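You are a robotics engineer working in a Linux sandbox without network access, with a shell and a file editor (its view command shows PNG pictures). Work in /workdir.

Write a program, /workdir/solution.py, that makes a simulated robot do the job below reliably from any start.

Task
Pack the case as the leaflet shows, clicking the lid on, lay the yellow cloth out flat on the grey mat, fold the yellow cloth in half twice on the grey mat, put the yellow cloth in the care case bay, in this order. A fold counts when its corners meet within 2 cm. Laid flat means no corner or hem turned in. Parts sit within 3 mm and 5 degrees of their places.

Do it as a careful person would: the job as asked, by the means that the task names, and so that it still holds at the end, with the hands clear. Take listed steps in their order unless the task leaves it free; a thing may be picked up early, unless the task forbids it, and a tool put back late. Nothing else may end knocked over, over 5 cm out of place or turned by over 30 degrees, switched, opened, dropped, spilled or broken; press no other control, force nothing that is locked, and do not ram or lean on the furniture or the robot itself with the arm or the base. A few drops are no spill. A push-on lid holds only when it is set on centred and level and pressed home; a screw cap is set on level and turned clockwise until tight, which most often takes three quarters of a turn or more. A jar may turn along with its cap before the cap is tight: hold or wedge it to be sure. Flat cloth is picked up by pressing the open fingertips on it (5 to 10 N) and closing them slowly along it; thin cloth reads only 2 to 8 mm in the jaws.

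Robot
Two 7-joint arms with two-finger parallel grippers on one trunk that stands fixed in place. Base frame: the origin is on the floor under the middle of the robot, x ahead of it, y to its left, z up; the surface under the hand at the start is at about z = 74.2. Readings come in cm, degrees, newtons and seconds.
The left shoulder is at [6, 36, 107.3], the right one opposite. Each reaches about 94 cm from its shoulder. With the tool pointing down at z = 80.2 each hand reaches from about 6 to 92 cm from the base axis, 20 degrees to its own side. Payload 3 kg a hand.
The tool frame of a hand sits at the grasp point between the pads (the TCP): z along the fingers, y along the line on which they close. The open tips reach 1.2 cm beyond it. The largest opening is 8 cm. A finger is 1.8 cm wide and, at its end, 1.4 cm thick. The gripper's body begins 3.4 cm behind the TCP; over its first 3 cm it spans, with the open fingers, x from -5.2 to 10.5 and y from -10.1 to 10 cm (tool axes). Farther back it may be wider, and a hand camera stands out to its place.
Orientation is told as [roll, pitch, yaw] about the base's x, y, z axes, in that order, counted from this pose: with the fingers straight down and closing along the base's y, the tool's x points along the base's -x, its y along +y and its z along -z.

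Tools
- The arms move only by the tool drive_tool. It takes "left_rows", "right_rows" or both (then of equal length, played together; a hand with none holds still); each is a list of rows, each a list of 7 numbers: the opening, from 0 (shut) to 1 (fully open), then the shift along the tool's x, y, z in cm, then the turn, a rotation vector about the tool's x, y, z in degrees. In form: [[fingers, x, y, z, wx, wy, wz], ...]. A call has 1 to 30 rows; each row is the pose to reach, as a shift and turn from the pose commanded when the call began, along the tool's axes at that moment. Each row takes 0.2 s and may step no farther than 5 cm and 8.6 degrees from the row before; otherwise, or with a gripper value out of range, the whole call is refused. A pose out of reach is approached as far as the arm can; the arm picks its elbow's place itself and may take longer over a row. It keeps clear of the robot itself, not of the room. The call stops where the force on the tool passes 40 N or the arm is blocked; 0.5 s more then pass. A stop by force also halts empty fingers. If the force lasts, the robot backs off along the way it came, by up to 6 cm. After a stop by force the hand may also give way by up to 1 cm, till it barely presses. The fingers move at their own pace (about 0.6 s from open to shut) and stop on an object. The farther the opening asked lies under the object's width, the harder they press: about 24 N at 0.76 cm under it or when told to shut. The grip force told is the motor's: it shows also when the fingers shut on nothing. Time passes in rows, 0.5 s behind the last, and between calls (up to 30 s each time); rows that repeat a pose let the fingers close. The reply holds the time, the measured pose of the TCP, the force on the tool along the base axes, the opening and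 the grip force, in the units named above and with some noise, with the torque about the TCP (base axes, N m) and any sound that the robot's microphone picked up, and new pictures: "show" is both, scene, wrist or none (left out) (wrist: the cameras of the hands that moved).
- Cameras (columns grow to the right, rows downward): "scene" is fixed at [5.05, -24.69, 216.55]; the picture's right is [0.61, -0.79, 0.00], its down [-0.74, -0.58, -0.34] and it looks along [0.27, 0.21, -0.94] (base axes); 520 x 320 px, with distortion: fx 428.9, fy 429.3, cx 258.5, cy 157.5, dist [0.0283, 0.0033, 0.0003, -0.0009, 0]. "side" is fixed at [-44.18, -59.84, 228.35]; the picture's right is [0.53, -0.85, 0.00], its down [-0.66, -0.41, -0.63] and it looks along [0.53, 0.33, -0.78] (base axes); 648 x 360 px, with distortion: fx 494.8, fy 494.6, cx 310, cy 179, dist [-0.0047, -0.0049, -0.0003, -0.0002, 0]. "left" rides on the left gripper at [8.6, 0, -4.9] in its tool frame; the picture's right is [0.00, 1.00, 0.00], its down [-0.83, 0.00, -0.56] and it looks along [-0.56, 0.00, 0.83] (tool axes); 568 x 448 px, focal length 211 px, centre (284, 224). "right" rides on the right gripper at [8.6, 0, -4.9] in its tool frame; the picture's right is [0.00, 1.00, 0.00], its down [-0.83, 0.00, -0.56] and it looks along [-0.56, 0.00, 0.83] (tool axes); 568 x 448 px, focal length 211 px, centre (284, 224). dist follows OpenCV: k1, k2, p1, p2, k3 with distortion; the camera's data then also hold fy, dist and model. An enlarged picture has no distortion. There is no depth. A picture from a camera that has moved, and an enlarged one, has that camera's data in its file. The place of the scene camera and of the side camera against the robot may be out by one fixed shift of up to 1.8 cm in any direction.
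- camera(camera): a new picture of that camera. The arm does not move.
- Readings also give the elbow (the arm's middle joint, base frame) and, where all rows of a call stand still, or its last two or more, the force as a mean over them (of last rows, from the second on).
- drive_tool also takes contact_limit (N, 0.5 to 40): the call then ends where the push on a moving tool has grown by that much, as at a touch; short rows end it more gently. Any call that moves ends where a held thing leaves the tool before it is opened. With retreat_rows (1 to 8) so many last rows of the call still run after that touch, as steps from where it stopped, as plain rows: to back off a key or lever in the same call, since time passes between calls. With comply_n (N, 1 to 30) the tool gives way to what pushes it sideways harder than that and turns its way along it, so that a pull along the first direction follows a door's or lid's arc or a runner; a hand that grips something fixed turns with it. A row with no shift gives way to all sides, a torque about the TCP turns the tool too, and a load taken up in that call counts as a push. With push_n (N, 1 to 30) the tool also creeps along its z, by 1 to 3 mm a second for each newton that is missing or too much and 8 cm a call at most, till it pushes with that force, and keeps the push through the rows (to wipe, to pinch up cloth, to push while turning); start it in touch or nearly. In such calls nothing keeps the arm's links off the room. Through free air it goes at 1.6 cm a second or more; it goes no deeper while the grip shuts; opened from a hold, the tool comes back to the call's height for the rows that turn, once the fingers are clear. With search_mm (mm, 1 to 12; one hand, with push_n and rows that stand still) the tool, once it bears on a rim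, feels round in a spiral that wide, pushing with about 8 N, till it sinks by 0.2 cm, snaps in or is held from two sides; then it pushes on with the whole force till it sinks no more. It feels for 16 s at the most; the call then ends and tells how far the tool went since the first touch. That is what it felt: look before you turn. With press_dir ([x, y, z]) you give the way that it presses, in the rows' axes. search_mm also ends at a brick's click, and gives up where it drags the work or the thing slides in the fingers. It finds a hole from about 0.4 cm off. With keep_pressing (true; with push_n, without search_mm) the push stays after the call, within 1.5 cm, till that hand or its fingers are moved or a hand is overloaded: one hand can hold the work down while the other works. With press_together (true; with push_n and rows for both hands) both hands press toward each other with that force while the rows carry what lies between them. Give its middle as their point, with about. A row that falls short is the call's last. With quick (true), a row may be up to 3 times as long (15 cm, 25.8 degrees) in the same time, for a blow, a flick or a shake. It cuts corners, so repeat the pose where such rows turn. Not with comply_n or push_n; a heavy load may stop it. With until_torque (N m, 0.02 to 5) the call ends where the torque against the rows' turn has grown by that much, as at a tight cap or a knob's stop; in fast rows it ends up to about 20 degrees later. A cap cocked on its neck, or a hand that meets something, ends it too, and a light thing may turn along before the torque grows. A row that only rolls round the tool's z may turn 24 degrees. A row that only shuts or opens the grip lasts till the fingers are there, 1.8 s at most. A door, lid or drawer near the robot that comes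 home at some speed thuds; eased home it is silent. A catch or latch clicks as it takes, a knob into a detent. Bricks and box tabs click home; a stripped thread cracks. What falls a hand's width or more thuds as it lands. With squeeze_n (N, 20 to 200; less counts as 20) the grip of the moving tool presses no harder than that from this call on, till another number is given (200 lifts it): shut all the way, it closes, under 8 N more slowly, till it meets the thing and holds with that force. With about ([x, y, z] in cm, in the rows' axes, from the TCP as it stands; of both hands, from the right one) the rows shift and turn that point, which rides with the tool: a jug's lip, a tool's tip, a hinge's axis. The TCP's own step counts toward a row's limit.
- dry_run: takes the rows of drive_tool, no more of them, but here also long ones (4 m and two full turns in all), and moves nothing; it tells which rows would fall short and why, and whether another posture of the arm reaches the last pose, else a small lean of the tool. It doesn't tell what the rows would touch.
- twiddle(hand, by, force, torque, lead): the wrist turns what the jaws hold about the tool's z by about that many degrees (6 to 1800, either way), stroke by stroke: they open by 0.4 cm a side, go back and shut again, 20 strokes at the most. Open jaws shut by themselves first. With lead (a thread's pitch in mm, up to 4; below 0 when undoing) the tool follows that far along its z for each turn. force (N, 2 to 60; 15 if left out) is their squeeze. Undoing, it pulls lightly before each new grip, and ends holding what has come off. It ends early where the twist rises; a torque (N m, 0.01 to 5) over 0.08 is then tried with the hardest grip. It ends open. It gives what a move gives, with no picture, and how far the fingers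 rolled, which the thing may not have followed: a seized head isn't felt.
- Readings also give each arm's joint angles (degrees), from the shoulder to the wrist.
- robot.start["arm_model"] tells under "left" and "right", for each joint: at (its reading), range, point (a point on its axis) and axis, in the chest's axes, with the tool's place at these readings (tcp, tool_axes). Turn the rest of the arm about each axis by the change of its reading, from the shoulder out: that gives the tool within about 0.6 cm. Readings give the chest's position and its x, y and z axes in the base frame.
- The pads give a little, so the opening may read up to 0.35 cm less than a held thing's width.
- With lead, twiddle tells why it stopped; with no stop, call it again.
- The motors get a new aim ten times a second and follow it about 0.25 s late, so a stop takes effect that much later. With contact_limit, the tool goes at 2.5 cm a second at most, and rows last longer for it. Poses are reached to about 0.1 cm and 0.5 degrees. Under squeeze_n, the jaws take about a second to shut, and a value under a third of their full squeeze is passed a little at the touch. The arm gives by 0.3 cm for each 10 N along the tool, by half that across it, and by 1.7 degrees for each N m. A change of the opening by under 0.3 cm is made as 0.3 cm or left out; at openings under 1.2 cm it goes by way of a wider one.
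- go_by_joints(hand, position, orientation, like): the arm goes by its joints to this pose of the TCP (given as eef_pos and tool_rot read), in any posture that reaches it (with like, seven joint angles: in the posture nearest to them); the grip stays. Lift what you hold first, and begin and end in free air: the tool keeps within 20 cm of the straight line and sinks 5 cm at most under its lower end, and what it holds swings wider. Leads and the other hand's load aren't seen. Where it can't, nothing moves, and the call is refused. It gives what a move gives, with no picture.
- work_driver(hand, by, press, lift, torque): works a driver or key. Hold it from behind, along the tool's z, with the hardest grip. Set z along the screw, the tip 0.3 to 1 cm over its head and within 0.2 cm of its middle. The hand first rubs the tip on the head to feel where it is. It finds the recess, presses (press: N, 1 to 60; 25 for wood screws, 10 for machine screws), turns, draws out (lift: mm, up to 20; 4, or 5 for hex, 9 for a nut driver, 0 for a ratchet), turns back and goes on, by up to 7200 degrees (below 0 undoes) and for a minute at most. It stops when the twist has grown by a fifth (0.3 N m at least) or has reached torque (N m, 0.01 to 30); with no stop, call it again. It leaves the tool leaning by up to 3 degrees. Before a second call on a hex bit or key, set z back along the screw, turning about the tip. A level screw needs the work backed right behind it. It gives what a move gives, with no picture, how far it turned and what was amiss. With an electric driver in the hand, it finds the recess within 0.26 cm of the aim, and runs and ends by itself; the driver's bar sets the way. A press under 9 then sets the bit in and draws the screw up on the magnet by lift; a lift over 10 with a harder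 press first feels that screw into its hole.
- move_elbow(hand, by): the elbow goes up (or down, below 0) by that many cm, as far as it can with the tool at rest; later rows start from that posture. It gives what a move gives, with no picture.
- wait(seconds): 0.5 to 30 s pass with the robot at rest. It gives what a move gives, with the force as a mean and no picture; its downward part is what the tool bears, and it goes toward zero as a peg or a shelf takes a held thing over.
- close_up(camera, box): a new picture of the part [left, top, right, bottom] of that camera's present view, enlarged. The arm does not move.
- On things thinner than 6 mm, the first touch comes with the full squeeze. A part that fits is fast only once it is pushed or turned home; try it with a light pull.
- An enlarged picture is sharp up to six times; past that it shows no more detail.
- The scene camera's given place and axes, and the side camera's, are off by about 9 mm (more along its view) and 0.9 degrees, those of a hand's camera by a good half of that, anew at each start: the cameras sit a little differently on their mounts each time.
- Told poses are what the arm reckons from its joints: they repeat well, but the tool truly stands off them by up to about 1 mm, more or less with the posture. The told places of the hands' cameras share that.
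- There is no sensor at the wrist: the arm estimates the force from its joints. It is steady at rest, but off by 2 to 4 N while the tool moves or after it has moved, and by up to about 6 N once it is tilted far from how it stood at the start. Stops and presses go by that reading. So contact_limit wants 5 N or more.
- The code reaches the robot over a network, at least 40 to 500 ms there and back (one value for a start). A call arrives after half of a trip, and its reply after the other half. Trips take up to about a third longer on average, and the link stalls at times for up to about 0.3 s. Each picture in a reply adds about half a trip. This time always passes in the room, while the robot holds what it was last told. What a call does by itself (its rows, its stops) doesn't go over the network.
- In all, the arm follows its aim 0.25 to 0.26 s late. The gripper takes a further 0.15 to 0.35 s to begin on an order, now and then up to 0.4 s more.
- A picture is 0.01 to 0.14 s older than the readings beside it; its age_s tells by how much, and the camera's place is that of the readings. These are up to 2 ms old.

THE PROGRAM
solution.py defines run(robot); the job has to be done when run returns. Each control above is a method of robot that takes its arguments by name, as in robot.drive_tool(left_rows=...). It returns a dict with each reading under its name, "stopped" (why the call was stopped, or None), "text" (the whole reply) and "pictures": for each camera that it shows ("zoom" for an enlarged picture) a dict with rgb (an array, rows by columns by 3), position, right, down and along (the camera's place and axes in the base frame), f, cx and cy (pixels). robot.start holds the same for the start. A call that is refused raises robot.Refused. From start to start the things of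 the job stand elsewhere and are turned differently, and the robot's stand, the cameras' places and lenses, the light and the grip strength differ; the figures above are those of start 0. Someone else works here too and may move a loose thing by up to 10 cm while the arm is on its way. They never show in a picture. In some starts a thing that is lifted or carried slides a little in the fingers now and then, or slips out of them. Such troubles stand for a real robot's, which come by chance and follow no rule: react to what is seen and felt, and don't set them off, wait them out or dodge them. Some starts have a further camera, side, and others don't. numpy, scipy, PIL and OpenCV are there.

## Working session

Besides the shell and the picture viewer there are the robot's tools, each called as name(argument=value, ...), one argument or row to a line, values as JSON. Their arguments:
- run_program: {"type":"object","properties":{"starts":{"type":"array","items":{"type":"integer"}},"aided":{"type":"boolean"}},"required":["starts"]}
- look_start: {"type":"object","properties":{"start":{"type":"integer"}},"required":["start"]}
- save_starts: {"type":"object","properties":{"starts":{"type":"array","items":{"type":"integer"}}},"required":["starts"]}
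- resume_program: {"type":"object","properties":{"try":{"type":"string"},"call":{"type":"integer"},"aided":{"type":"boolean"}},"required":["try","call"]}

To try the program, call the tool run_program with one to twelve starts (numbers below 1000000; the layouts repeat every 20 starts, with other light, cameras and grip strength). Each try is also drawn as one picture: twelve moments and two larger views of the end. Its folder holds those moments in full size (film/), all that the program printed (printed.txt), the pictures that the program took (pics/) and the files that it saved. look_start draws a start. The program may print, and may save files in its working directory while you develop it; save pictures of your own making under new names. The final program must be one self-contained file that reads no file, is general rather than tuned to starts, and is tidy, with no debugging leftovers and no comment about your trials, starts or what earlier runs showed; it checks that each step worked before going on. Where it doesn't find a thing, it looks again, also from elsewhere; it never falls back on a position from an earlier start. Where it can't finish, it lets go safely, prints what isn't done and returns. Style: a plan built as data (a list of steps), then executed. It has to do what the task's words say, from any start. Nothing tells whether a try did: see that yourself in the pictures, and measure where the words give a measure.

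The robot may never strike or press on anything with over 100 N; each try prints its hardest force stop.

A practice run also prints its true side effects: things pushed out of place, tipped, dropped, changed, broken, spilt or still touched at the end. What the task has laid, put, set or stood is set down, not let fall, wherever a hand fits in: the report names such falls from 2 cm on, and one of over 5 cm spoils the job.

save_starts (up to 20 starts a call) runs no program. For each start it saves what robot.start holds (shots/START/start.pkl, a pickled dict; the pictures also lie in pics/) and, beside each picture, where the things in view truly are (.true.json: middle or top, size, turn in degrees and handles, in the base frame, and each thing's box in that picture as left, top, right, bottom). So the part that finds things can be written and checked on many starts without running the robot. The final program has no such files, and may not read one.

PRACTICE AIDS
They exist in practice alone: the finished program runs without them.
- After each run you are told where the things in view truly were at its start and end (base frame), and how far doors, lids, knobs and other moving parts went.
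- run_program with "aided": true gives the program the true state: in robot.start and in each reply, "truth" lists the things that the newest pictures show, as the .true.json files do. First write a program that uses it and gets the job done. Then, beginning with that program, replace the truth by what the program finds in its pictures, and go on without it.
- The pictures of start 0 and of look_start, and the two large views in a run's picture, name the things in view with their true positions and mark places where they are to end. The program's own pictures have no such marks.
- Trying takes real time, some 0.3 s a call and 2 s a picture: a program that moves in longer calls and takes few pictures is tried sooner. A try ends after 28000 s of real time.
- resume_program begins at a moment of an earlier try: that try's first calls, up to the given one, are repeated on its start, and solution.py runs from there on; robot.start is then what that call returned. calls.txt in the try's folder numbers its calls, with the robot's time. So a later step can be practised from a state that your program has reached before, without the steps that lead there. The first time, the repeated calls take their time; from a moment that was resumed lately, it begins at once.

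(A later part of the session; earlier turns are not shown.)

View /workdir/v/s.png

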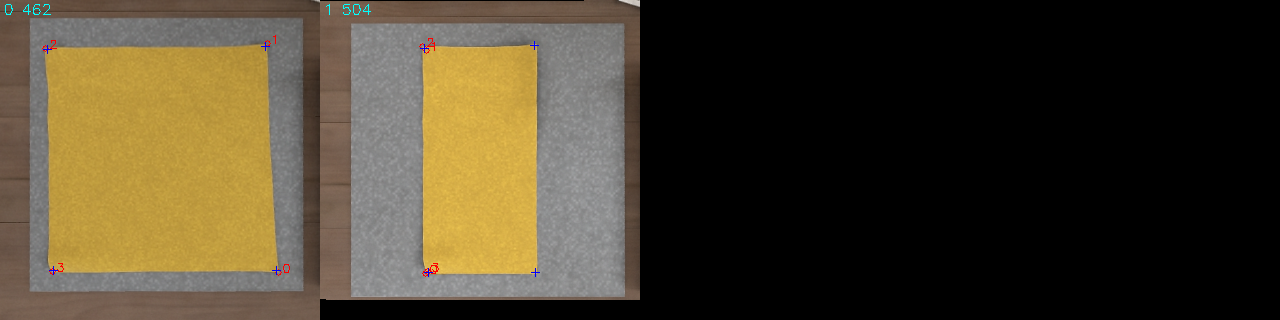

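```bash
cd /workdir && wc -l src/*.py dev/*.py && cat src/s00_head.py src/s10_geom.py
```

```text
    20 src/s00_head.py
   236 src/s10_geom.py
   287 src/s20_parts.py
    95 src/s30_cloth.py
   191 src/s40_rig.py
   158 src/s45_bench.py
   415 src/s50_pack.py
   163 src/s60_cloth_hands.py
   196 src/s70_spread.py
    82 src/s80_fold.py
    25 dev/base0.py
    78 dev/base1.py
    10 dev/c1.py
    17 dev/c2.py
    26 dev/c3.py
   108 dev/chead.py
    13 dev/chead2.py
   217 dev/chead_old.py
    40 dev/devhead.py
    17 dev/lib.py
    13 dev/sheet.py
    13 dev/t_cal.py
    31 dev/t_case.py
    30 dev/t_col.py
    13 dev/t_held.py
    15 dev/t_holes.py
    23 dev/t_holes2.py
     6 dev/t_ly.py
    23 dev/t_ly2.py
    12 dev/t_ly3.py
     9 dev/t_near.py
    24 dev/t_parts.py
    16 dev/t_side.py
    17 dev/t_tin.py
     7 dev/t_tin2.py
     8 dev/t_v.py
    12 dev/tops.py
    34 dev/util.py
    16 dev/x_dbg.py
    17 dev/x_lie.py
    10 dev/x_pack.py
  2743 total
"""Pack a care case, then lay out, fold and stow its cloth, with two arms.

All lengths are in cm and all angles in degrees, in the robot's base frame.
The hand cameras are calibrated on the mat first; everything else is found in their pictures.
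"""
from dataclasses import dataclass

import cv2
import numpy as np
from scipy import ndimage, optimize
from scipy.spatial.transform import Rotation

HANDS = ("left", "right")
UP = np.array([0.0, 0.0, 1.0])


class Trouble(Exception):
    """A step cannot be completed."""


# ---------------------------------------------------------------- geometry and pictures

def unit(v):
    v = np.asarray(v, float)
    return v / max(np.linalg.norm(v), 1e-9)


def heading(degrees):
    return np.array([np.cos(np.radians(degrees)), np.sin(np.radians(degrees))])


def bearing(v):
    return float(np.degrees(np.arctan2(v[1], v[0])))


def wrap(degrees, period=360.0):
    return (degrees + period / 2) % period - period / 2


def left_of(v):
    return np.array([-v[1], v[0]])


def at(xy, z):
    """Points of the plane lifted to height z."""
    xy = np.asarray(xy, float)[..., :2]
    return np.concatenate([xy, np.broadcast_to(np.asarray(z, float)[..., None], xy.shape[:-1] + (1,))], -1)


def turn(vector_degrees):
    return Rotation.from_rotvec(np.asarray(vector_degrees, float), degrees=True).as_matrix()


def attitude(yaw=0.0, pitch=0.0, roll=0.0):
    """Tool axes (as columns) for the robot's roll, pitch and yaw; all zero is fingers down."""
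    return Rotation.from_euler("xyz", [roll, pitch, yaw], degrees=True).as_matrix() @ np.diag([-1.0, 1.0, -1.0])


@dataclass
class Frame:
    """A place and a direction on the table."""
    origin: np.ndarray
    yaw: float

    def world(self, ahead, left):
        return self.origin + np.multiply.outer(ahead, heading(self.yaw)) + np.multiply.outer(left, heading(self.yaw + 90))

    def local(self, xy):
        d = np.asarray(xy, float)[..., :2] - self.origin
        return np.stack([d @ heading(self.yaw), d @ heading(self.yaw + 90)], -1)


class Picture:
    """A hand camera's picture.

    `mount` corrects the told camera pose by a shift and a turn in camera axes.
    `grey` is the mat's colour in this camera and sets the white balance.
    """

    def __init__(self, data, mount=np.zeros(6), grey=np.full(3, 120.0)):
        self.rgb = np.asarray(data["rgb"], np.float32) * (120 / grey).astype(np.float32)
        self.f, self.centre = float(data["f"]), np.array([data["cx"], data["cy"]], float) - 0.5
        self.told_position = np.array(data["position"], float)
        self.told_axes = np.array([data["right"], data["down"], data["along"]], float).T
        self.remount(mount)

    def remount(self, mount):
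        self.position = self.told_position + self.told_axes @ mount[:3]
        self.axes = self.told_axes @ turn(mount[3:])
        return self

    def pixels(self, points):
        d = (np.asarray(points, float) - self.position) @ self.axes
        return self.centre + self.f * d[..., :2] / np.maximum(d[..., 2:], 1e-3)

    def on_plane(self, pixels, z):
        d = at((np.asarray(pixels, float) - self.centre) / self.f, 1.0) @ self.axes.T
        return (self.position + d * ((z - self.position[2]) / d[..., 2])[..., None])[..., :2]

    def colours(self, points, image=None):
        """What the picture shows at these points in space; NaN outside it."""
        image = self.rgb if image is None else image
        uv = self.pixels(points).astype(np.float32)
        flat = uv.reshape(-1, 2)
        rows = np.resize(flat, (-(-len(flat) // 1024), 1024, 2))
        out = cv2.remap(image, rows, None, cv2.INTER_LINEAR, borderMode=cv2.BORDER_REPLICATE)
        out = out.reshape((-1,) + image.shape[2:])[:len(flat)]
        out[((flat < 0) | (flat > np.array(image.shape[1::-1]) - 1)).any(1)] = np.nan
        return out.reshape(uv.shape[:-1] + image.shape[2:])

    def hide(self, corners, margin):
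        """Blanks the convex solid with these corners, widened by `margin` degrees."""
        mask = np.zeros(self.rgb.shape[:2], np.uint8)
        hull = cv2.convexHull(np.clip(self.pixels(corners), -2e4, 2e4).round().astype(np.int32))
        cv2.fillConvexPoly(mask, hull, 1)
        cv2.polylines(mask, [hull], True, 1, 1 + int(2 * self.f * np.radians(margin)))
        self.rgb[mask > 0] = np.nan

    def tones(self):
        """Per pixel, as logarithms: brightness against the mat, red against green, blue against green."""
        red, green, blue = np.moveaxis(np.log(blurred(self.rgb, 0.7) / 120 + 0.04), -1, 0)
        return np.dstack([green, red - green, blue - green])


class Grid:
    """A square patch of the table as an image: rows run along x, columns along y."""

    def __init__(self, centre, half, density):
        self.density, self.size = density, int(round(2 * half * density))
        self.corner = np.asarray(centre, float)[:2] - (self.size - 1) / 2 / density

    def places(self, cells=None):
        if cells is None:
            cells = np.stack(np.meshgrid(np.arange(self.size), np.arange(self.size), indexing="ij"), -1)
        return self.corner + np.asarray(cells, float) / self.density

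    def cells(self, xy):
        return (np.asarray(xy, float)[..., :2] - self.corner) * self.density

    def view(self, picture, z, image=None):
        return picture.colours(at(self.places(), z), image)


def box_corners(xs, ys, zs):
    return np.array([(x, y, z) for x in xs for y in ys for z in zs], float)


def blurred(image, sigma):
    return cv2.GaussianBlur(image, (0, 0), sigma)


def warmth(rgb):
    """Red against blue, whatever the brightness: low on grey, high on wood."""
    return (rgb[..., 0] - rgb[..., 2]) / (rgb[..., 0] + rgb[..., 2] + 10)


def peak(score):
    """The place of the highest score, to a fraction of a cell."""
    cell = np.array(np.unravel_index(np.argmax(score), score.shape))
    place = cell.astype(float)
    for axis, step in enumerate(np.eye(2, dtype=int)):
        if 0 < cell[axis] < score.shape[axis] - 1:
            a, b, c = score[tuple(cell - step)], score[tuple(cell)], score[tuple(cell + step)]
            place[axis] += np.clip(0.5 * (a - c) / min(a - 2 * b + c, -1e-9), -0.5, 0.5)
    return place, float(score[tuple(cell)])


def find_rectangle(contrast, grid, length, width, yaws):
    """The rectangle that is high in `contrast` within and low just outside, with its weakest side's step."""
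    contrast = np.nan_to_num(contrast, nan=float(np.nanmedian(contrast))).astype(np.float32)
    stencil = Grid((0, 0), np.hypot(length, width) / 2 + 2.5, grid.density)
    stencil.size |= 1
    offsets = stencil.places() - stencil.places().mean((0, 1))
    best = (-np.inf, None, 0.0)
    for yaw in yaws:
        local = Frame(np.zeros(2), yaw).local(offsets)
        sides = []
        for axis, sign in ((0, 1), (0, -1), (1, 1), (1, -1)):
            out = sign * local[..., axis] - (length, width)[axis] / 2
            kernel = -out * np.exp(-out ** 2 / 1.2) * (np.abs(local[..., 1 - axis]) < (width, length)[axis] / 2)
            kernel = np.where(kernel > 0, kernel / kernel[kernel > 0].sum(), -kernel / kernel[kernel < 0].sum())
            sides.append(cv2.filter2D(contrast, -1, kernel.astype(np.float32), borderType=cv2.BORDER_REPLICATE))
        cell, score = peak(np.mean(sides, 0) + np.min(sides, 0))
        if score > best[0]:
            weakest = float(np.min(sides, 0)[tuple(np.round(cell).astype(int))])
            best = (score, Frame(grid.places(cell), float(yaw)), weakest)
    return best[1], best[2]


# ---------------------------------------------------------------- the mat and the camera mounts

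MAT_SIDE = 36.0
MAT_THICKNESS = 0.2


def find_mat(picture, z):
    grid = Grid(picture.position, 60, 2.5)
    grey = -np.clip(warmth(grid.view(picture, z)), -0.3, 0.35)
    mat, _ = find_rectangle(grey, grid, MAT_SIDE, MAT_SIDE, np.arange(-44, 46, 3))
    mat, step = find_rectangle(grey, grid, MAT_SIDE, MAT_SIDE, mat.yaw + np.arange(-2, 2.1, 0.5))
    return mat if step > 0.04 else None


def mat_landmarks(pictures, mat, z):
    """Spots of the mat's grain that are seen in several pictures: (spot, picture, pixel) triples."""
    grid = Grid(mat.origin, 24, 6)
    patch, reach = 15, 24
    grains = []
    for picture in pictures:
        grey = np.log(picture.rgb.mean(2) + 10)
        view = grid.view(picture, z, grey)
        view = np.nan_to_num(view, nan=float(np.nanmean(view)))
        grains.append(np.clip(blurred(view, 0.8) - blurred(view, 4), -0.06, 0.06))
    sightings, spots = [], 0
    for first, grain in enumerate(grains):
        for ahead in np.arange(-14, 14.1, 4.6):
            for left in np.arange(-14, 14.1, 4.6):
                r, c = np.round(grid.cells(mat.world(ahead, left))).astype(int)
                sample = grain[r - patch:r + patch + 1, c - patch:c + patch + 1]
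                if min(r, c) < patch + reach or sample.std() < 0.003:
                    continue
                seen = [(first, np.array([r, c], float))]
                for other in range(first + 1, len(grains)):
                    area = grains[other][r - patch - reach:r + patch + reach + 1, c - patch - reach:c + patch + reach + 1]
                    cell, likeness = peak(cv2.matchTemplate(area, sample, cv2.TM_CCOEFF_NORMED))
                    if likeness > 0.6:
                        seen.append((other, cell + [r - reach, c - reach]))
                if len(seen) > 1:
                    sightings += [(spots, i, pictures[i].pixels(at(grid.places(cell), z))) for i, cell in seen]
                    spots += 1
    return sightings


def calibrate(pictures, mat, z):
    """The mount correction of one camera under which its pictures of the mat agree, and the error left."""
    mount, error = np.zeros(6), np.inf
    for _ in range(2):
        sightings = mat_landmarks([p.remount(mount) for p in pictures], mat, z)
        if len(sightings) < 60:
            return mount, np.inf
        spot, shown_in, pixel = (np.array(column) for column in zip(*sightings))
        origin = np.unique(spot, return_index=True)[1][spot]
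        later = origin != np.arange(len(spot))

        def gaps(trial):
            places = np.zeros((len(spot), 2))
            for i, picture in enumerate(pictures):
                places[shown_in == i] = picture.remount(trial).on_plane(pixel[shown_in == i], z)
            return (places - places[origin])[later].ravel()

        for scale in (0.5, 0.05):
            mount = optimize.least_squares(lambda m: np.r_[gaps(m), 0.03 * m], mount, loss="cauchy", f_scale=scale).x
        error = float(np.median(np.abs(gaps(mount))))
    return mount, error
```

```bash
cd /workdir && cat src/s40_rig.py src/s45_bench.py
```

```text
# ---------------------------------------------------------------- the arms

TIP = 1.2                                       # the fingertips reach this far beyond the TCP
CAMERA_PLACE = np.array([8.6, 0.0, -4.9])       # in tool axes
CAMERA_AXES = np.array([[0.0, -0.83, -0.56], [1.0, 0.0, 0.0], [0.0, -0.56, 0.83]])
PICTURE_SIZE = np.array([568, 448])
FOCAL_LENGTH = 211.0
NEAREST, REACH = 31.5, 76.0                     # from the shoulder, on the level, with the fingers down
WRIST = 20.7                                    # from the TCP back to the wrist
SIDE = {"left": 1, "right": -1}
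OTHER = {"left": "right", "right": "left"}


def pose(xy, z, yaw=0.0, pitch=0.0, roll=0.0):
    return np.array([xy[0], xy[1], z, yaw, pitch, roll], float)


def raised(place, z):
    return np.r_[place[:2], z, place[3:]]


class Rig:
    """Both arms and their cameras. A pose is [x, y, z, yaw, pitch, roll] of the TCP."""

    def __init__(self, robot):
        self.robot = robot
        self.state = robot.start
        chest = np.array(self.state["chest position"])
        self.shoulder = {h: (chest + self.state["arm_model"][h]["point"][1])[:2] for h in HANDS}
        self.shoulder_height = chest[2]
        self.opening = {h: 8.0 for h in HANDS}
        self.mount = {h: np.zeros(6) for h in HANDS}
        self.grey = {h: np.full(3, 120.0) for h in HANDS}
        self.heard = []

    # readings

    def pose(self, hand):
        roll, pitch, yaw = self.state[hand + "_tool_rot"]
        position = self.state[hand + "_eef_pos"]
        return pose(position, position[2], self.wrist_yaw(hand, position, yaw), pitch, roll)

    def width(self, hand):
        return self.state[hand + "_width"]

    def force(self, hand):
        return np.array(self.state[hand + "_contact_force"])

    def stretch(self, hand, xy):
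        return np.linalg.norm(np.asarray(xy)[..., :2] - self.shoulder[hand], axis=-1)

    def easy_yaw(self, hand, xy):
        """The yaw in the middle of the wrist's range."""
        return bearing(np.asarray(xy[:2]) - self.shoulder[hand]) - 45 * SIDE[hand]

    def wrist_yaw(self, hand, xy, yaw, period=360.0):
        """Of the yaws that equal this one up to `period`, the one nearest the middle of the wrist's range."""
        middle = self.easy_yaw(hand, xy)
        return middle + wrap(yaw - middle, period)

    def lean(self, hand, xy, yaw):
        """The least pitch at which the hand reaches this place with this yaw; 90 if none does."""
        distance = self.stretch(hand, xy)
        shift = np.clip(distance, NEAREST, REACH) - distance
        outward = heading(yaw) @ unit(np.asarray(xy[:2]) - self.shoulder[hand])
        return float(np.degrees(np.arcsin(shift / WRIST / outward))) if abs(shift) < WRIST * abs(outward) else 90.0 * bool(shift)

    # moves

    def play(self, tracks, **options):
        """Drives the hands through these poses, one per row. Returns why it stopped early, or None."""
        base = {hand: self.pose(hand) for hand in tracks}
        done, total = 0, len(next(iter(tracks.values())))
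        while done < total:
            count = min(30, total - done)
            for hand, track in tracks.items():
                turned = np.linalg.norm(np.array(track[done:done + count])[:, 3:] - base[hand][3:], axis=1)
                count = min(count, max(1, int(np.argmax(np.r_[turned, np.inf] > 120))))
            rows = {}
            for hand, track in tracks.items():
                axes = attitude(*base[hand][3:])
                rows[hand + "_rows"] = [
                    [self.opening[hand] / 8, *((p[:3] - base[hand][:3]) @ axes).tolist(),
                     *Rotation.from_matrix(axes.T @ attitude(*p[3:])).as_rotvec(degrees=True).tolist()]
                    for p in track[done:done + count]]
                base[hand] = track[done + count - 1]
            self.state = self.robot.drive_tool(**rows, **options)
            if self.state.get("heard"):
                self.heard.append(str(self.state["heard"]))
            short = [key for key in self.state if "out of reach" in key]
            if self.state["stopped"] or short:
                return self.state["stopped"] or short[0]
            done += count
        return None

    def move(self, paths, step=4.0, rest=0, smooth=False, **options):
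        """Moves the hands together through their waypoints, by at most `step` cm a row, and rests for some rows."""
        paths = {hand: np.vstack([self.pose(hand), path]) for hand, path in paths.items()}
        legs = np.max([np.maximum(np.linalg.norm(np.diff(path[:, :3], axis=0), axis=1) / step,
                                  np.linalg.norm(np.diff(path[:, 3:], axis=0), axis=1) / 7.0)
                       for path in paths.values()], 0)
        if smooth:
            marks = np.r_[0, np.cumsum(legs + 1e-6)]
            ramp = np.arange(1, np.ceil(marks[-1]) + 4)
            pace = np.minimum(1, np.minimum(ramp, ramp[::-1]) / 4)
            times = np.cumsum(pace) / pace.sum() * marks[-1]
        else:
            marks = np.r_[0, np.cumsum(np.maximum(1, np.ceil(legs - 0.02)))]
            times = np.arange(1, marks[-1] + 1)
        times = np.r_[times, [marks[-1]] * rest]
        return self.play({hand: np.stack([np.interp(times, marks, column) for column in path.T], 1)
                          for hand, path in paths.items()}, **options)

    def go(self, hand, *path, **options):
        return self.move({hand: path}, **options)

    def unwind(self, hand, target):
        """Goes by the joints to a pose in free air, into the posture with the elbow up."""
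        azimuth = bearing(target[:2] - self.shoulder[hand])
        like = [-SIDE[hand] * azimuth, 0, 0, 125, 0, 55, SIDE[hand] * (target[3] - azimuth)]
        try:
            self.state = self.robot.go_by_joints(hand=hand, position=target[:3].tolist(),
                                                 orientation=target[:2:-1].tolist(), like=like)
        except self.robot.Refused:
            pass

    def twisted(self, hand):
        return abs(self.state[hand + "_joint angles"][4]) > 60

    def settle(self, hand, target, tolerance=0.035):
        """Takes out what is left of the way to `target`."""
        for _ in range(3):
            gap = target - self.pose(hand)
            if np.linalg.norm(gap[:2]) < tolerance and abs(gap[2]) < 0.1 and np.abs(gap[4:]).max() < 0.35:
                break
            self.go(hand, target, rest=1)

    def set_opening(self, hands, opening, **options):
        for hand in hands:
            self.opening[hand] = float(np.clip(opening, 0, 8))
        return self.play({hand: [self.pose(hand)] * 2 for hand in hands}, **options)

    def close_along(self, hands, openings, push, shift=(0.0, 0.0)):
        """Takes the fingers through these openings, one per row, while they press on what is under them.

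        The hands move on the level by `shift` for each cm that the fingers close.
        """
        rows = {}
        for hand in hands:
            way = at(shift, 0.0) @ attitude(*self.pose(hand)[3:])
            rows[hand + "_rows"] = [[float(o) / 8, *((openings[0] - o) * way).tolist(), 0.0, 0.0, 0.0] for o in openings]
            self.opening[hand] = openings[-1]
        self.state = self.robot.drive_tool(**rows, push_n=push)

    def lower(self, hand, z, step=0.25, limit=5.0):
        """Goes straight down to z, and tells whether something stopped it first."""
        return self.go(hand, raised(self.pose(hand), z), step=step, contact_limit=limit) is not None

    # cameras

    @staticmethod
    def viewpoint(target, distance, yaw, pitch, straight_down=False):
        """The pose that has the camera this far from `target`: facing it, or right above it."""
        tool = attitude(yaw, pitch)
        position = np.asarray(target) - tool @ CAMERA_PLACE + distance * (UP if straight_down else -tool @ CAMERA_AXES[:, 2])
        return pose(position, position[2], yaw, pitch)

    def look(self, hand, target=None, radius=None):
        """A picture, enlarged around `target` if one is given, with the hand itself blanked."""
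        place = self.pose(hand)
        tool = attitude(*place[3:])
        if target is None:
            data = self.robot.camera(camera=hand)["pictures"][hand]
        else:
            offset = ((np.asarray(target) - place[:3]) @ tool - CAMERA_PLACE) @ CAMERA_AXES
            depth = max(offset[2], 1.0)
            half = PICTURE_SIZE / PICTURE_SIZE[1] * np.clip(radius * FOCAL_LENGTH / depth, 38, PICTURE_SIZE[1] / 2)
            middle = np.clip(PICTURE_SIZE / 2 + FOCAL_LENGTH * offset[:2] / depth, half, PICTURE_SIZE - half)
            box = np.clip(np.r_[middle - half, middle + half].round(), 0, np.tile(PICTURE_SIZE, 2))
            data = self.robot.close_up(camera=hand, box=box.astype(int).tolist())["pictures"]["zoom"]
        picture = Picture(data, self.mount[hand], self.grey[hand])
        gap = self.width(hand) / 2
        margin = 0.8 if self.mount[hand].any() else 5.0
        for side in (1, -1):
            finger = np.r_[box_corners((-0.95, 0.95), (side * gap, side * (gap + 1.45)), (TIP, -1.0)),
                           box_corners((-1.1, 1.1), (side * (gap + 0.3), side * (gap + 2.8)), (-3.2, -4.4))]
            picture.hide(finger @ tool.T + place[:3], margin)
        picture.hide(box_corners((-3.2, 3.2), (-10.1, 10.1), (-3.4, -5.0)) @ tool.T + place[:3], margin)
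        return picture


# ---------------------------------------------------------------- the job: getting one's bearings

CRUISE = 14.0  # height of the TCP over the table at which an empty hand passes over everything loose


class Bench:
    """What is known about the table, and the moves that all steps share."""

    def __init__(self, robot):
        self.rig = Rig(robot)
        self.table = None
        self.mat = None
        self.case = None
        self.feet = {}     # part -> where its foot stands
        self.lying = {}    # part -> bearing from its top to its foot; `feet` then holds its grasp point
        self.packed = []
        self.holding = set()  # the hands that hold the cloth
        self.heap = np.zeros((0, 2))  # places that the loose cloth covers

    @property
    def mat_top(self):
        return self.table + MAT_THICKNESS

    def floor_at(self, xy, radius=0.0):
        if self.case and (np.abs(self.case.local(xy)) < [CASE_LENGTH / 2, CASE_WIDTH / 2]).all():
            return self.table + (CASE_RACK if self.case.local(xy)[0] > RACK_EDGE else CASE_FLOOR)
        return self.mat_top if np.abs(self.mat.local(xy)).max() < MAT_SIDE / 2 + radius else self.table

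    def case_walls(self):
        """Places, half a cm apart, along the walls of the case and of its bay."""
        along, across = np.arange(-CASE_LENGTH / 2, CASE_LENGTH / 2, 0.5), np.arange(-CASE_WIDTH / 2, CASE_WIDTH / 2, 0.5)
        return np.concatenate([self.case.world(along, side * CASE_WIDTH / 2) for side in (1, -1)]
                              + [self.case.world(a, across) for a in (-CASE_LENGTH / 2, RACK_EDGE, CASE_LENGTH / 2)])

    def seat(self, part):
        """Where the part's foot belongs."""
        if part is LID:
            return self.seat(TIN) + UP * (TIN.height + 0.35 - LID.height)
        return at(self.case.world(HOLE_ROW, HOLES[part][0]), self.table + CASE_FLOOR)

    def hand_for(self, xy):
        return "right" if self.rig.stretch("right", xy) < REACH else "left"

    def rest_pose(self, hand):
        return pose((40, 56 * SIDE[hand]), self.table + 32)

    def fly(self, hand, target, **options):
        """Takes an empty hand to `target`, up and over whatever is on the table."""
        start = self.rig.pose(hand)
        path = [target]
        if np.linalg.norm(start[:2] - target[:2]) > 1.5 or np.abs(start[3:] - target[3:]).max() > 10:
            level = self.table + CRUISE
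            path = [raised(p, level) for p in (start, target) if p[2] < level - 0.3] + path
        stopped = self.rig.go(hand, *path, **options)
        if stopped or self.rig.twisted(hand):
            note("untwist", stopped, self.rig.state[hand + "_joint angles"])
            outward = unit(target[:2] - self.rig.shoulder[hand])
            if (self.rig.shoulder[hand][1] + 48 * outward[1] - self.rig.pose(OTHER[hand])[1]) * SIDE[hand] < 40:
                outward = heading(10 * SIDE[hand])
            neutral = pose(self.rig.shoulder[hand] + 48 * outward, self.table + 30, target[3])
            self.rig.go(hand, raised(self.rig.pose(hand), neutral[2]), neutral)
            self.rig.unwind(hand, neutral)
            stopped = self.rig.go(hand, raised(target, max(target[2], self.table + CRUISE)), target, **options)
        return not stopped

    def park(self, hand):
        start, rest = self.rig.pose(hand), self.rest_pose(hand)
        if np.linalg.norm(start[:3] - rest[:3]) > 2:
            self.rig.go(hand, raised(start, max(start[2], self.table + CRUISE)), rest)

    def give_room(self, hand, xy):
        """Parks the other hand if it is free and near the place that this one is going to."""
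        other = OTHER[hand]
        if other not in self.holding and (self.rig.pose(other)[1] - xy[1]) * SIDE[other] < 55:
            self.park(other)

    def view(self, hand, target, distance, yaw, pitch, radius, straight_down=False):
        """A picture of `target` from the given distance and direction, or from as near to that as the hand reaches."""
        place = self.rig.viewpoint(target, distance, yaw, pitch, straight_down)
        outward = place[:2] + WRIST * np.sin(np.radians(pitch)) * heading(yaw) - self.rig.shoulder[hand]
        length = np.linalg.norm(outward)
        place[:2] += unit(outward) * (np.clip(length, NEAREST + 1, REACH - 2) - length)
        self.give_room(hand, place)
        self.fly(hand, place, rest=1)
        return self.rig.look(hand, target, radius)

    def get_bearings(self, table_guess=74.0):
        """Finds the mat, feels its height, calibrates both hand cameras on it and finds the case."""
        rig = self.rig
        self.table = table_guess
        rig.move({"left": [self.rest_pose("left")], "right": [pose((55, -24), self.table + 34, 0, 25)]}, rest=1)
        for xy in ((55, -24), (50, -5), (62, -14), (45, -38)):
            rig.go("right", pose(xy, self.table + 34, 0, 25), rest=1)
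            survey = rig.look("right")
            self.mat = find_mat(survey, self.mat_top)
            if self.mat:
                break
        else:
            raise Trouble("the grey mat was not found")
        self.feel_mat()
        for hand in reversed(HANDS):
            self.calibrate_camera(hand)
        self.mat = find_mat(survey.remount(rig.mount["right"]), self.mat_top) or self.mat

    def feel_mat(self):
        rig = self.rig
        spot = self.mat.world(-6.0, -4.0)
        self.fly("right", pose(spot, self.mat_top + TIP + 3))
        for _ in range(4):
            rig.lower("right", self.mat_top + TIP - 3, step=0.2, limit=6.0)
            touch = rig.pose("right")
            rig.play({"right": [touch] * 4}, push_n=5)
            if rig.force("right")[2] > 2:
                break
        else:
            raise Trouble("the mat was not felt")
        self.table = rig.pose("right")[2] - TIP - MAT_THICKNESS

    def calibrate_camera(self, hand):
        rig = self.rig
        target = at(self.mat.world(-3.0, 4.0 * SIDE[hand]), self.mat_top)
        views = [(34, 0, 26), (25, 25, 8), (25, -100, 12), (32, -70, 20), (28, -35, 30), (22, -50, 0)]
        pictures = []
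        for distance, yaw, pitch in views:
            pictures.append(self.view(hand, target, distance, yaw * SIDE[hand], pitch, 17))
            if len(pictures) >= 4:
                mount, error = calibrate(pictures, self.mat, self.mat_top)
                if error < 0.05 and np.abs(mount).max() < 3:
                    rig.mount[hand] = mount
                    shown = Grid(target, 12, 1).view(pictures[0], self.mat_top)
                    rig.grey[hand] = np.nanmedian(shown.reshape(-1, 3), 0)
                    return
        raise Trouble(f"the {hand} camera could not be calibrated on the mat")

    def locate_case(self):
        for ahead, left, yaw in ((-3, -24, 0), (0, -34, 20), (-8, -14, -20)):
            target = at(self.mat.world(ahead, left), self.table)
            case = find_case(self.view("right", target, 44, yaw, 22, 40), self.table)
            if case is None:
                continue
            row = at(case.world(HOLE_ROW, 0.0), self.table + CASE_RACK)
            if self.refit_case(self.view("right", row, 26, case.yaw, 22, 12), case, 2.0):
                return
        raise Trouble("the case was not found")

    def refit_case(self, picture, case, shift, standing=(), focus=0.0):
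        """Takes the exact place of the case from its empty holes, if it lies within `shift` of `case`."""
        empty = [part for part in HOLES if part not in self.packed]
        if shift:
            case, _ = find_holes(picture, case, self.table, empty, shift, 4.5 if len(empty) > 1 else 0)
        case = fit_case(picture, case, self.table, empty, standing, focus)
        note("case", case, shift, "err", case and case.origin - where("pine care case")[:2])
        if case:
            self.case = case
            self.feet.update({part: self.seat(part) for part in self.packed})
        return bool(case)
```

```bash
cd /workdir && cat src/s30_cloth.py src/s60_cloth_hands.py
```

```text
# ---------------------------------------------------------------- the cloth as pictures show it

def yellowness(tones):
    """From 0 to 1: how far a colour lies from the table's, the mat's and the case's toward the cloth's."""
    return np.clip((-tones[..., 2] - 0.30) / 0.3, 0, 1) * (tones[..., 1] > 0.05) * (tones[..., 1] < 0.36)


def cloth_places(pictures, centre, z):
    """Places at height z, half a cm apart, of the largest patch that is yellow in all these pictures."""
    grid = Grid(centre, 50, 2)
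    votes = np.array([grid.view(p, z, yellowness(p.tones()).astype(np.float32)) for p in pictures])
    yellow = (np.nan_to_num(votes, nan=1).min(0) > 0.5) & np.isfinite(votes).any(0)
    labels, count = ndimage.label(ndimage.binary_opening(yellow))
    if not count:
        return np.zeros((0, 2))
    return grid.places()[labels == 1 + np.argmax(np.bincount(labels.ravel())[1:])]


@dataclass
class Tip:
    """A point of the cloth's outline: the way into the cloth, the angle there, and how crooked its two sides are."""
    xy: np.ndarray
    inward: np.ndarray
    angle: float
    crooked: float

    @property
    def flaw(self):
        """Under 1 for what looks like a corner of the cloth lying open."""
        return max(abs(self.angle - 89) / 13, self.crooked / 0.3)


class Outline:
    """The cloth's outline at height z, as places 0.2 cm apart, counterclockwise."""
    STEP = 0.2

    def __init__(self, picture, centre, z, half=30.0):
        self.grid = Grid(centre, half, 10)
        yellow = self.grid.view(picture, z, yellowness(picture.tones()).astype(np.float32))
        labels, count = ndimage.label(ndimage.binary_opening(np.nan_to_num(yellow) > 0.5, iterations=2))
        if (labels > 0).sum() < 30 * self.grid.density ** 2:
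            raise Trouble("the cloth is not in the picture")
        self.mask = ndimage.binary_fill_holes(labels == 1 + np.argmax(np.bincount(labels.ravel())[1:]))
        self.area = self.mask.sum() / self.grid.density ** 2
        self.centre = self.grid.places(ndimage.center_of_mass(self.mask))
        unseen = np.isnan(yellow)
        unseen[[0, -1]] = unseen[:, [0, -1]] = True
        self.whole = not (ndimage.binary_dilation(self.mask, iterations=4) & unseen).any()
        contour = max(cv2.findContours(self.mask.astype(np.uint8), cv2.RETR_EXTERNAL, cv2.CHAIN_APPROX_NONE)[0], key=len)
        points = ndimage.gaussian_filter1d(self.grid.places(contour[:, 0, ::-1]), 1.5, axis=0, mode="wrap")
        if np.sum(points[:, 0] * np.roll(points[:, 1], -1) - points[:, 1] * np.roll(points[:, 0], -1)) < 0:
            points = points[::-1]
        run = np.r_[0, np.cumsum(np.linalg.norm(points - np.roll(points, -1, 0), axis=1))]
        marks = np.arange(0, run[-1], self.STEP)
        self.points = np.stack([np.interp(marks, run[:-1], column, period=run[-1]) for column in points.T], 1)

    def stretch(self, index, start, end):
        """The outline from `start` to `end` cm beyond this point."""
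        return self.points[(index + np.arange(round(start / self.STEP), round(end / self.STEP) + 1)) % len(self.points)]

    def nearest(self, xy):
        return int(np.argmin(np.linalg.norm(self.points - xy, axis=1)))

    def tip(self, index, side=4.0):
        sides = [self.stretch(index, -side, -0.8)[::-1], self.stretch(index, 0.8, side)]
        ways = [unit(np.polyfit(np.arange(len(points)), points, 1)[0]) for points in sides]
        crooked = max(np.ptp(points @ left_of(way)) for points, way in zip(sides, ways))
        angle = (bearing(ways[0]) - bearing(ways[1])) % 360
        return Tip(self.points[index], heading(bearing(ways[1]) + angle / 2), angle, crooked)

    def edge(self, xy, half=3.5):
        """The point of the outline's straightened course next to xy, and the way into the cloth there."""
        points = self.stretch(self.nearest(xy), -half, half)
        way, middle = unit(np.polyfit(np.arange(len(points)), points, 1)[0]), points.mean(0)
        return middle + way * ((xy - middle) @ way), left_of(way)

    def corners(self):
        """The outermost points toward near right, far right, far left and near left, taking the outline as a box."""
        yaw = wrap(cv2.minAreaRect(self.points.astype(np.float32))[2], 90.0)
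        return [self.tip(int(np.argmax(self.points @ heading(yaw + slant)))) for slant in (-135, -45, 45, 135)]

    def bend(self, first, second):
        """How far the outline strays from the straight line on its way from one tip to the next."""
        start = self.nearest(first.xy)
        points = self.stretch(start, 0, (self.nearest(second.xy) - start) % len(self.points) * self.STEP)
        return float(np.abs((points - first.xy) @ left_of(unit(second.xy - first.xy))).max())

    def tips(self):
        """The points where the outline turns sharply."""
        reach = round(2.0 / self.STEP)
        before, after = self.points - np.roll(self.points, reach, 0), np.roll(self.points, -reach, 0) - self.points
        turning = np.degrees(np.arctan2(before[:, 0] * after[:, 1] - before[:, 1] * after[:, 0], (before * after).sum(1)))
        sharp = (turning > 35) & (turning == ndimage.maximum_filter1d(turning, 2 * reach + 1, mode="wrap"))
        return [self.tip(index) for index in np.flatnonzero(sharp)]

# ---------------------------------------------------------------- the job: handling cloth

CLOTH_SIDE = 29.4
GATHER = 5.0  # opening from which the fingers gather flat cloth


def tilted(place, axis, degrees):
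    """The pose leant about a level axis through the TCP."""
    axes = turn(degrees * at(axis, 0.0)) @ attitude(*place[3:])
    roll, pitch, yaw = Rotation.from_matrix(axes @ attitude()).as_euler("xyz", degrees=True)
    return pose(place, place[2], place[3] + wrap(yaw - place[3]), pitch, roll)


class Draper:
    """Looks at the cloth, and pinches, slides, carries and lays it."""

    def __init__(self, bench):
        self.bench, self.rig = bench, bench.rig
        self.last_seen = None

    # looking

    def outline_from(self, hand, centre, height, radius, yaw=0.0):
        bench = self.bench
        picture = bench.view(hand, at(centre, bench.table), height, yaw, 24, radius, straight_down=True)
        outline = Outline(picture, centre, bench.floor_at(centre) + 0.2, radius + 10)
        shown(picture, outline)
        return outline

    def survey(self, radius=26.0):
        """The cloth's whole outline, from right above it."""
        bench = self.bench
        others = [bench.mat.world(2.0, left) for left in (30, 0, -28)]
        centre = others.pop(0) if self.last_seen is None else self.last_seen
        outline = None
        for attempt in range(7):
            hand = "left" if centre[1] > bench.mat.origin[1] + 12 else "right"
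            try:
                outline = self.outline_from(hand, centre, 42, radius, -40 * SIDE[hand] * (attempt // 2 % 2))
            except Trouble:
                if not others:
                    break
                centre = others.pop(0)
            else:
                if outline.whole and np.linalg.norm(outline.centre - centre) < 7:
                    break
                centre = outline.centre
            radius = 36.0
        if outline is None:
            raise Trouble("the cloth was not found")
        self.last_seen = outline.centre
        return outline

    # poses

    def aloft(self, hand, xy, height, yaw, splay=0.0):
        """The pose this high over the mat, as upright as the arm's reach allows, or splayed to the hand's own side."""
        z = self.bench.mat_top + height
        place = tilted(pose(xy, z, yaw), (-SIDE[hand], 0.0), splay)
        wrist = place[:3] - WRIST * attitude(*place[3:])[:, 2]
        outward = wrist[:2] - self.rig.shoulder[hand]
        distance = np.linalg.norm(outward)
        reach = np.sqrt((REACH + 1) ** 2 - max(wrist[2] - self.rig.shoulder_height, 12) ** 2)
        lean = np.arcsin(np.clip((np.clip(distance, NEAREST, reach) - distance) / WRIST, -0.8, 0.8))
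        return tilted(place, left_of(unit(outward)), np.degrees(lean))

    def touching(self, hand, xy, yaw, pitch=None):
        """The pose with both fingertips on the surface at xy; by default as upright as the arm's reach allows."""
        pitch = np.clip(self.rig.lean(hand, xy, yaw), -30, 35) if pitch is None else pitch
        slant = np.radians(pitch)
        return pose(xy, self.bench.floor_at(xy) + TIP * np.cos(slant) + 0.9 * abs(np.sin(slant)), yaw, pitch)

    def can_touch(self, hand, xy, yaw):
        """Whether the hand gets there, clear of the case's walls and of the parts in it."""
        bench, rig = self.bench, self.rig
        here = Frame(np.asarray(xy[:2]), yaw)
        ahead, aside = np.abs(here.local(bench.case_walls())).T
        near = [min(gap_to_box(here.local(foot), part.radius, (-3.6, 3.6), (-10.1, 10.1)),
                    gap_to_box(here.local(foot), part.radius, (-10.5, 5.2), (-3.5, 3.5)))
                for part, foot in bench.feet.items() if foot[2] + part.height > bench.floor_at(xy) + 4.2]
        return (-30 < rig.lean(hand, xy, yaw) < 35 and abs(yaw - rig.easy_yaw(hand, xy)) < 150 and min(near, default=9) > 0.2
                and not np.any((ahead < 1.5) & (aside < GATHER / 2 + 2.2)))

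    # handling

    def press(self, touches, opening):
        """Sets the fingertips down in these poses, lightly."""
        bench, rig = self.bench, self.rig
        hovers = {hand: raised(touch, bench.table + 12) for hand, touch in touches.items()}
        for hand, hover in hovers.items():
            rig.opening[hand] = opening
            if np.abs(rig.pose(hand) - hover)[[0, 1, 3]].max() > 8:
                if len(touches) == 1:
                    bench.give_room(hand, hover)
                bench.fly(hand, hover + np.r_[0, 8 * SIDE[hand] * (len(touches) - 1), 0, 0, 0, 0])
        rig.move({hand: [raised(touch, rig.pose(hand)[2]), raised(touch, touch[2] + 1.8)] for hand, touch in touches.items()})
        rig.move({hand: [raised(touch, touch[2] + 0.35)] for hand, touch in touches.items()}, step=0.5, rest=1, contact_limit=12)
        rig.play({hand: [rig.pose(hand)] * 5 for hand in touches}, push_n=4)
        note("press", *[(hand[0], touch[[0, 1, 3, 4]], (rig.pose(hand) - touch)[:3], rig.force(hand)[2]) for hand, touch in touches.items()])

    def rise(self, hands, by, **options):
        self.rig.move({hand: [raised(self.rig.pose(hand), self.rig.pose(hand)[2] + by)] for hand in hands}, **options)

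    def holds(self):
        """Whether the cloth is still in all hands that had it."""
        lost = {hand for hand in self.bench.holding if self.rig.width(hand) < 0.08}
        if lost:
            note("CLOTH LOST", lost, [self.rig.pose(hand)[:3] for hand in lost])
        self.bench.holding -= lost
        return not lost

    def pinch(self, touches, opening=GATHER, shift=(0.0, 0.0)):
        """Presses the open fingertips on the cloth and closes them along it. True if all these hands then hold it."""
        rig = self.rig
        self.press(touches, opening)
        rig.close_along(touches, [*np.linspace(opening, 1.3, 7), 1.3, 1.3], 7, shift)
        for hand in touches:
            rig.opening[hand] = 0.0
        self.rise(touches, 0.12, rest=4)
        self.rise(touches, 0.8, step=1.0, rest=2)
        rig.play({hand: [rig.pose(hand)] * 2 for hand in touches})
        note("pinch", [(hand, rig.width(hand)) for hand in touches]); cloth_note("   pinched")
        self.bench.holding |= set(touches)
        return self.holds()

    def slide(self, touches, ends, opening=0.0):
        """Presses the fingertips on the cloth and draws its top layer along to these places."""
        rig = self.rig
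        self.press(touches, opening)
        rig.move({hand: [np.r_[ends[hand], rig.pose(hand)[2:]]] for hand in touches}, step=0.7, rest=1, push_n=5)
        self.rise(touches, 6.0, step=2.5)

    def carry(self, *stations, step=3.0):
        """Takes the hands that hold the cloth through these stations. False once one of them has lost it."""
        for station in stations:
            for _ in range(3):
                stopped = self.rig.move({hand: [place] for hand, place in station.items()}, step=step, smooth=True, rest=1)
                if not self.holds():
                    return False
                if not stopped:
                    break
        return True

    def drape(self, station, length, drag=3.0, low=TIP + 1.0):
        """Lets the cloth hang, and lays it down trailing behind the hands.

        `station(short, height)` gives the hands' poses that far short of where they end.
        `length` is how far the cloth hangs below the TCP.
        """
        run = length - 2.2 + drag
        if not self.carry(station(run, length + 3.5)):
            return False
        self.rig.play({hand: [self.rig.pose(hand)] * 3 for hand in self.bench.holding})
        cloth_note("   hung"); note("   ", [(self.rig.width(h), self.rig.force(h)) for h in self.bench.holding])
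        return self.carry(station(run - 2.0, length), station(4.0, low + 3.0), station(0.0, low), step=2.5)

    def release(self, hands=None, opening=4.0):
        hands = list(self.bench.holding if hands is None else hands)
        if hands:
            self.rig.set_opening(hands, opening)
            self.bench.holding -= set(hands)
            self.rise(hands, 8.0, step=2.0)
```

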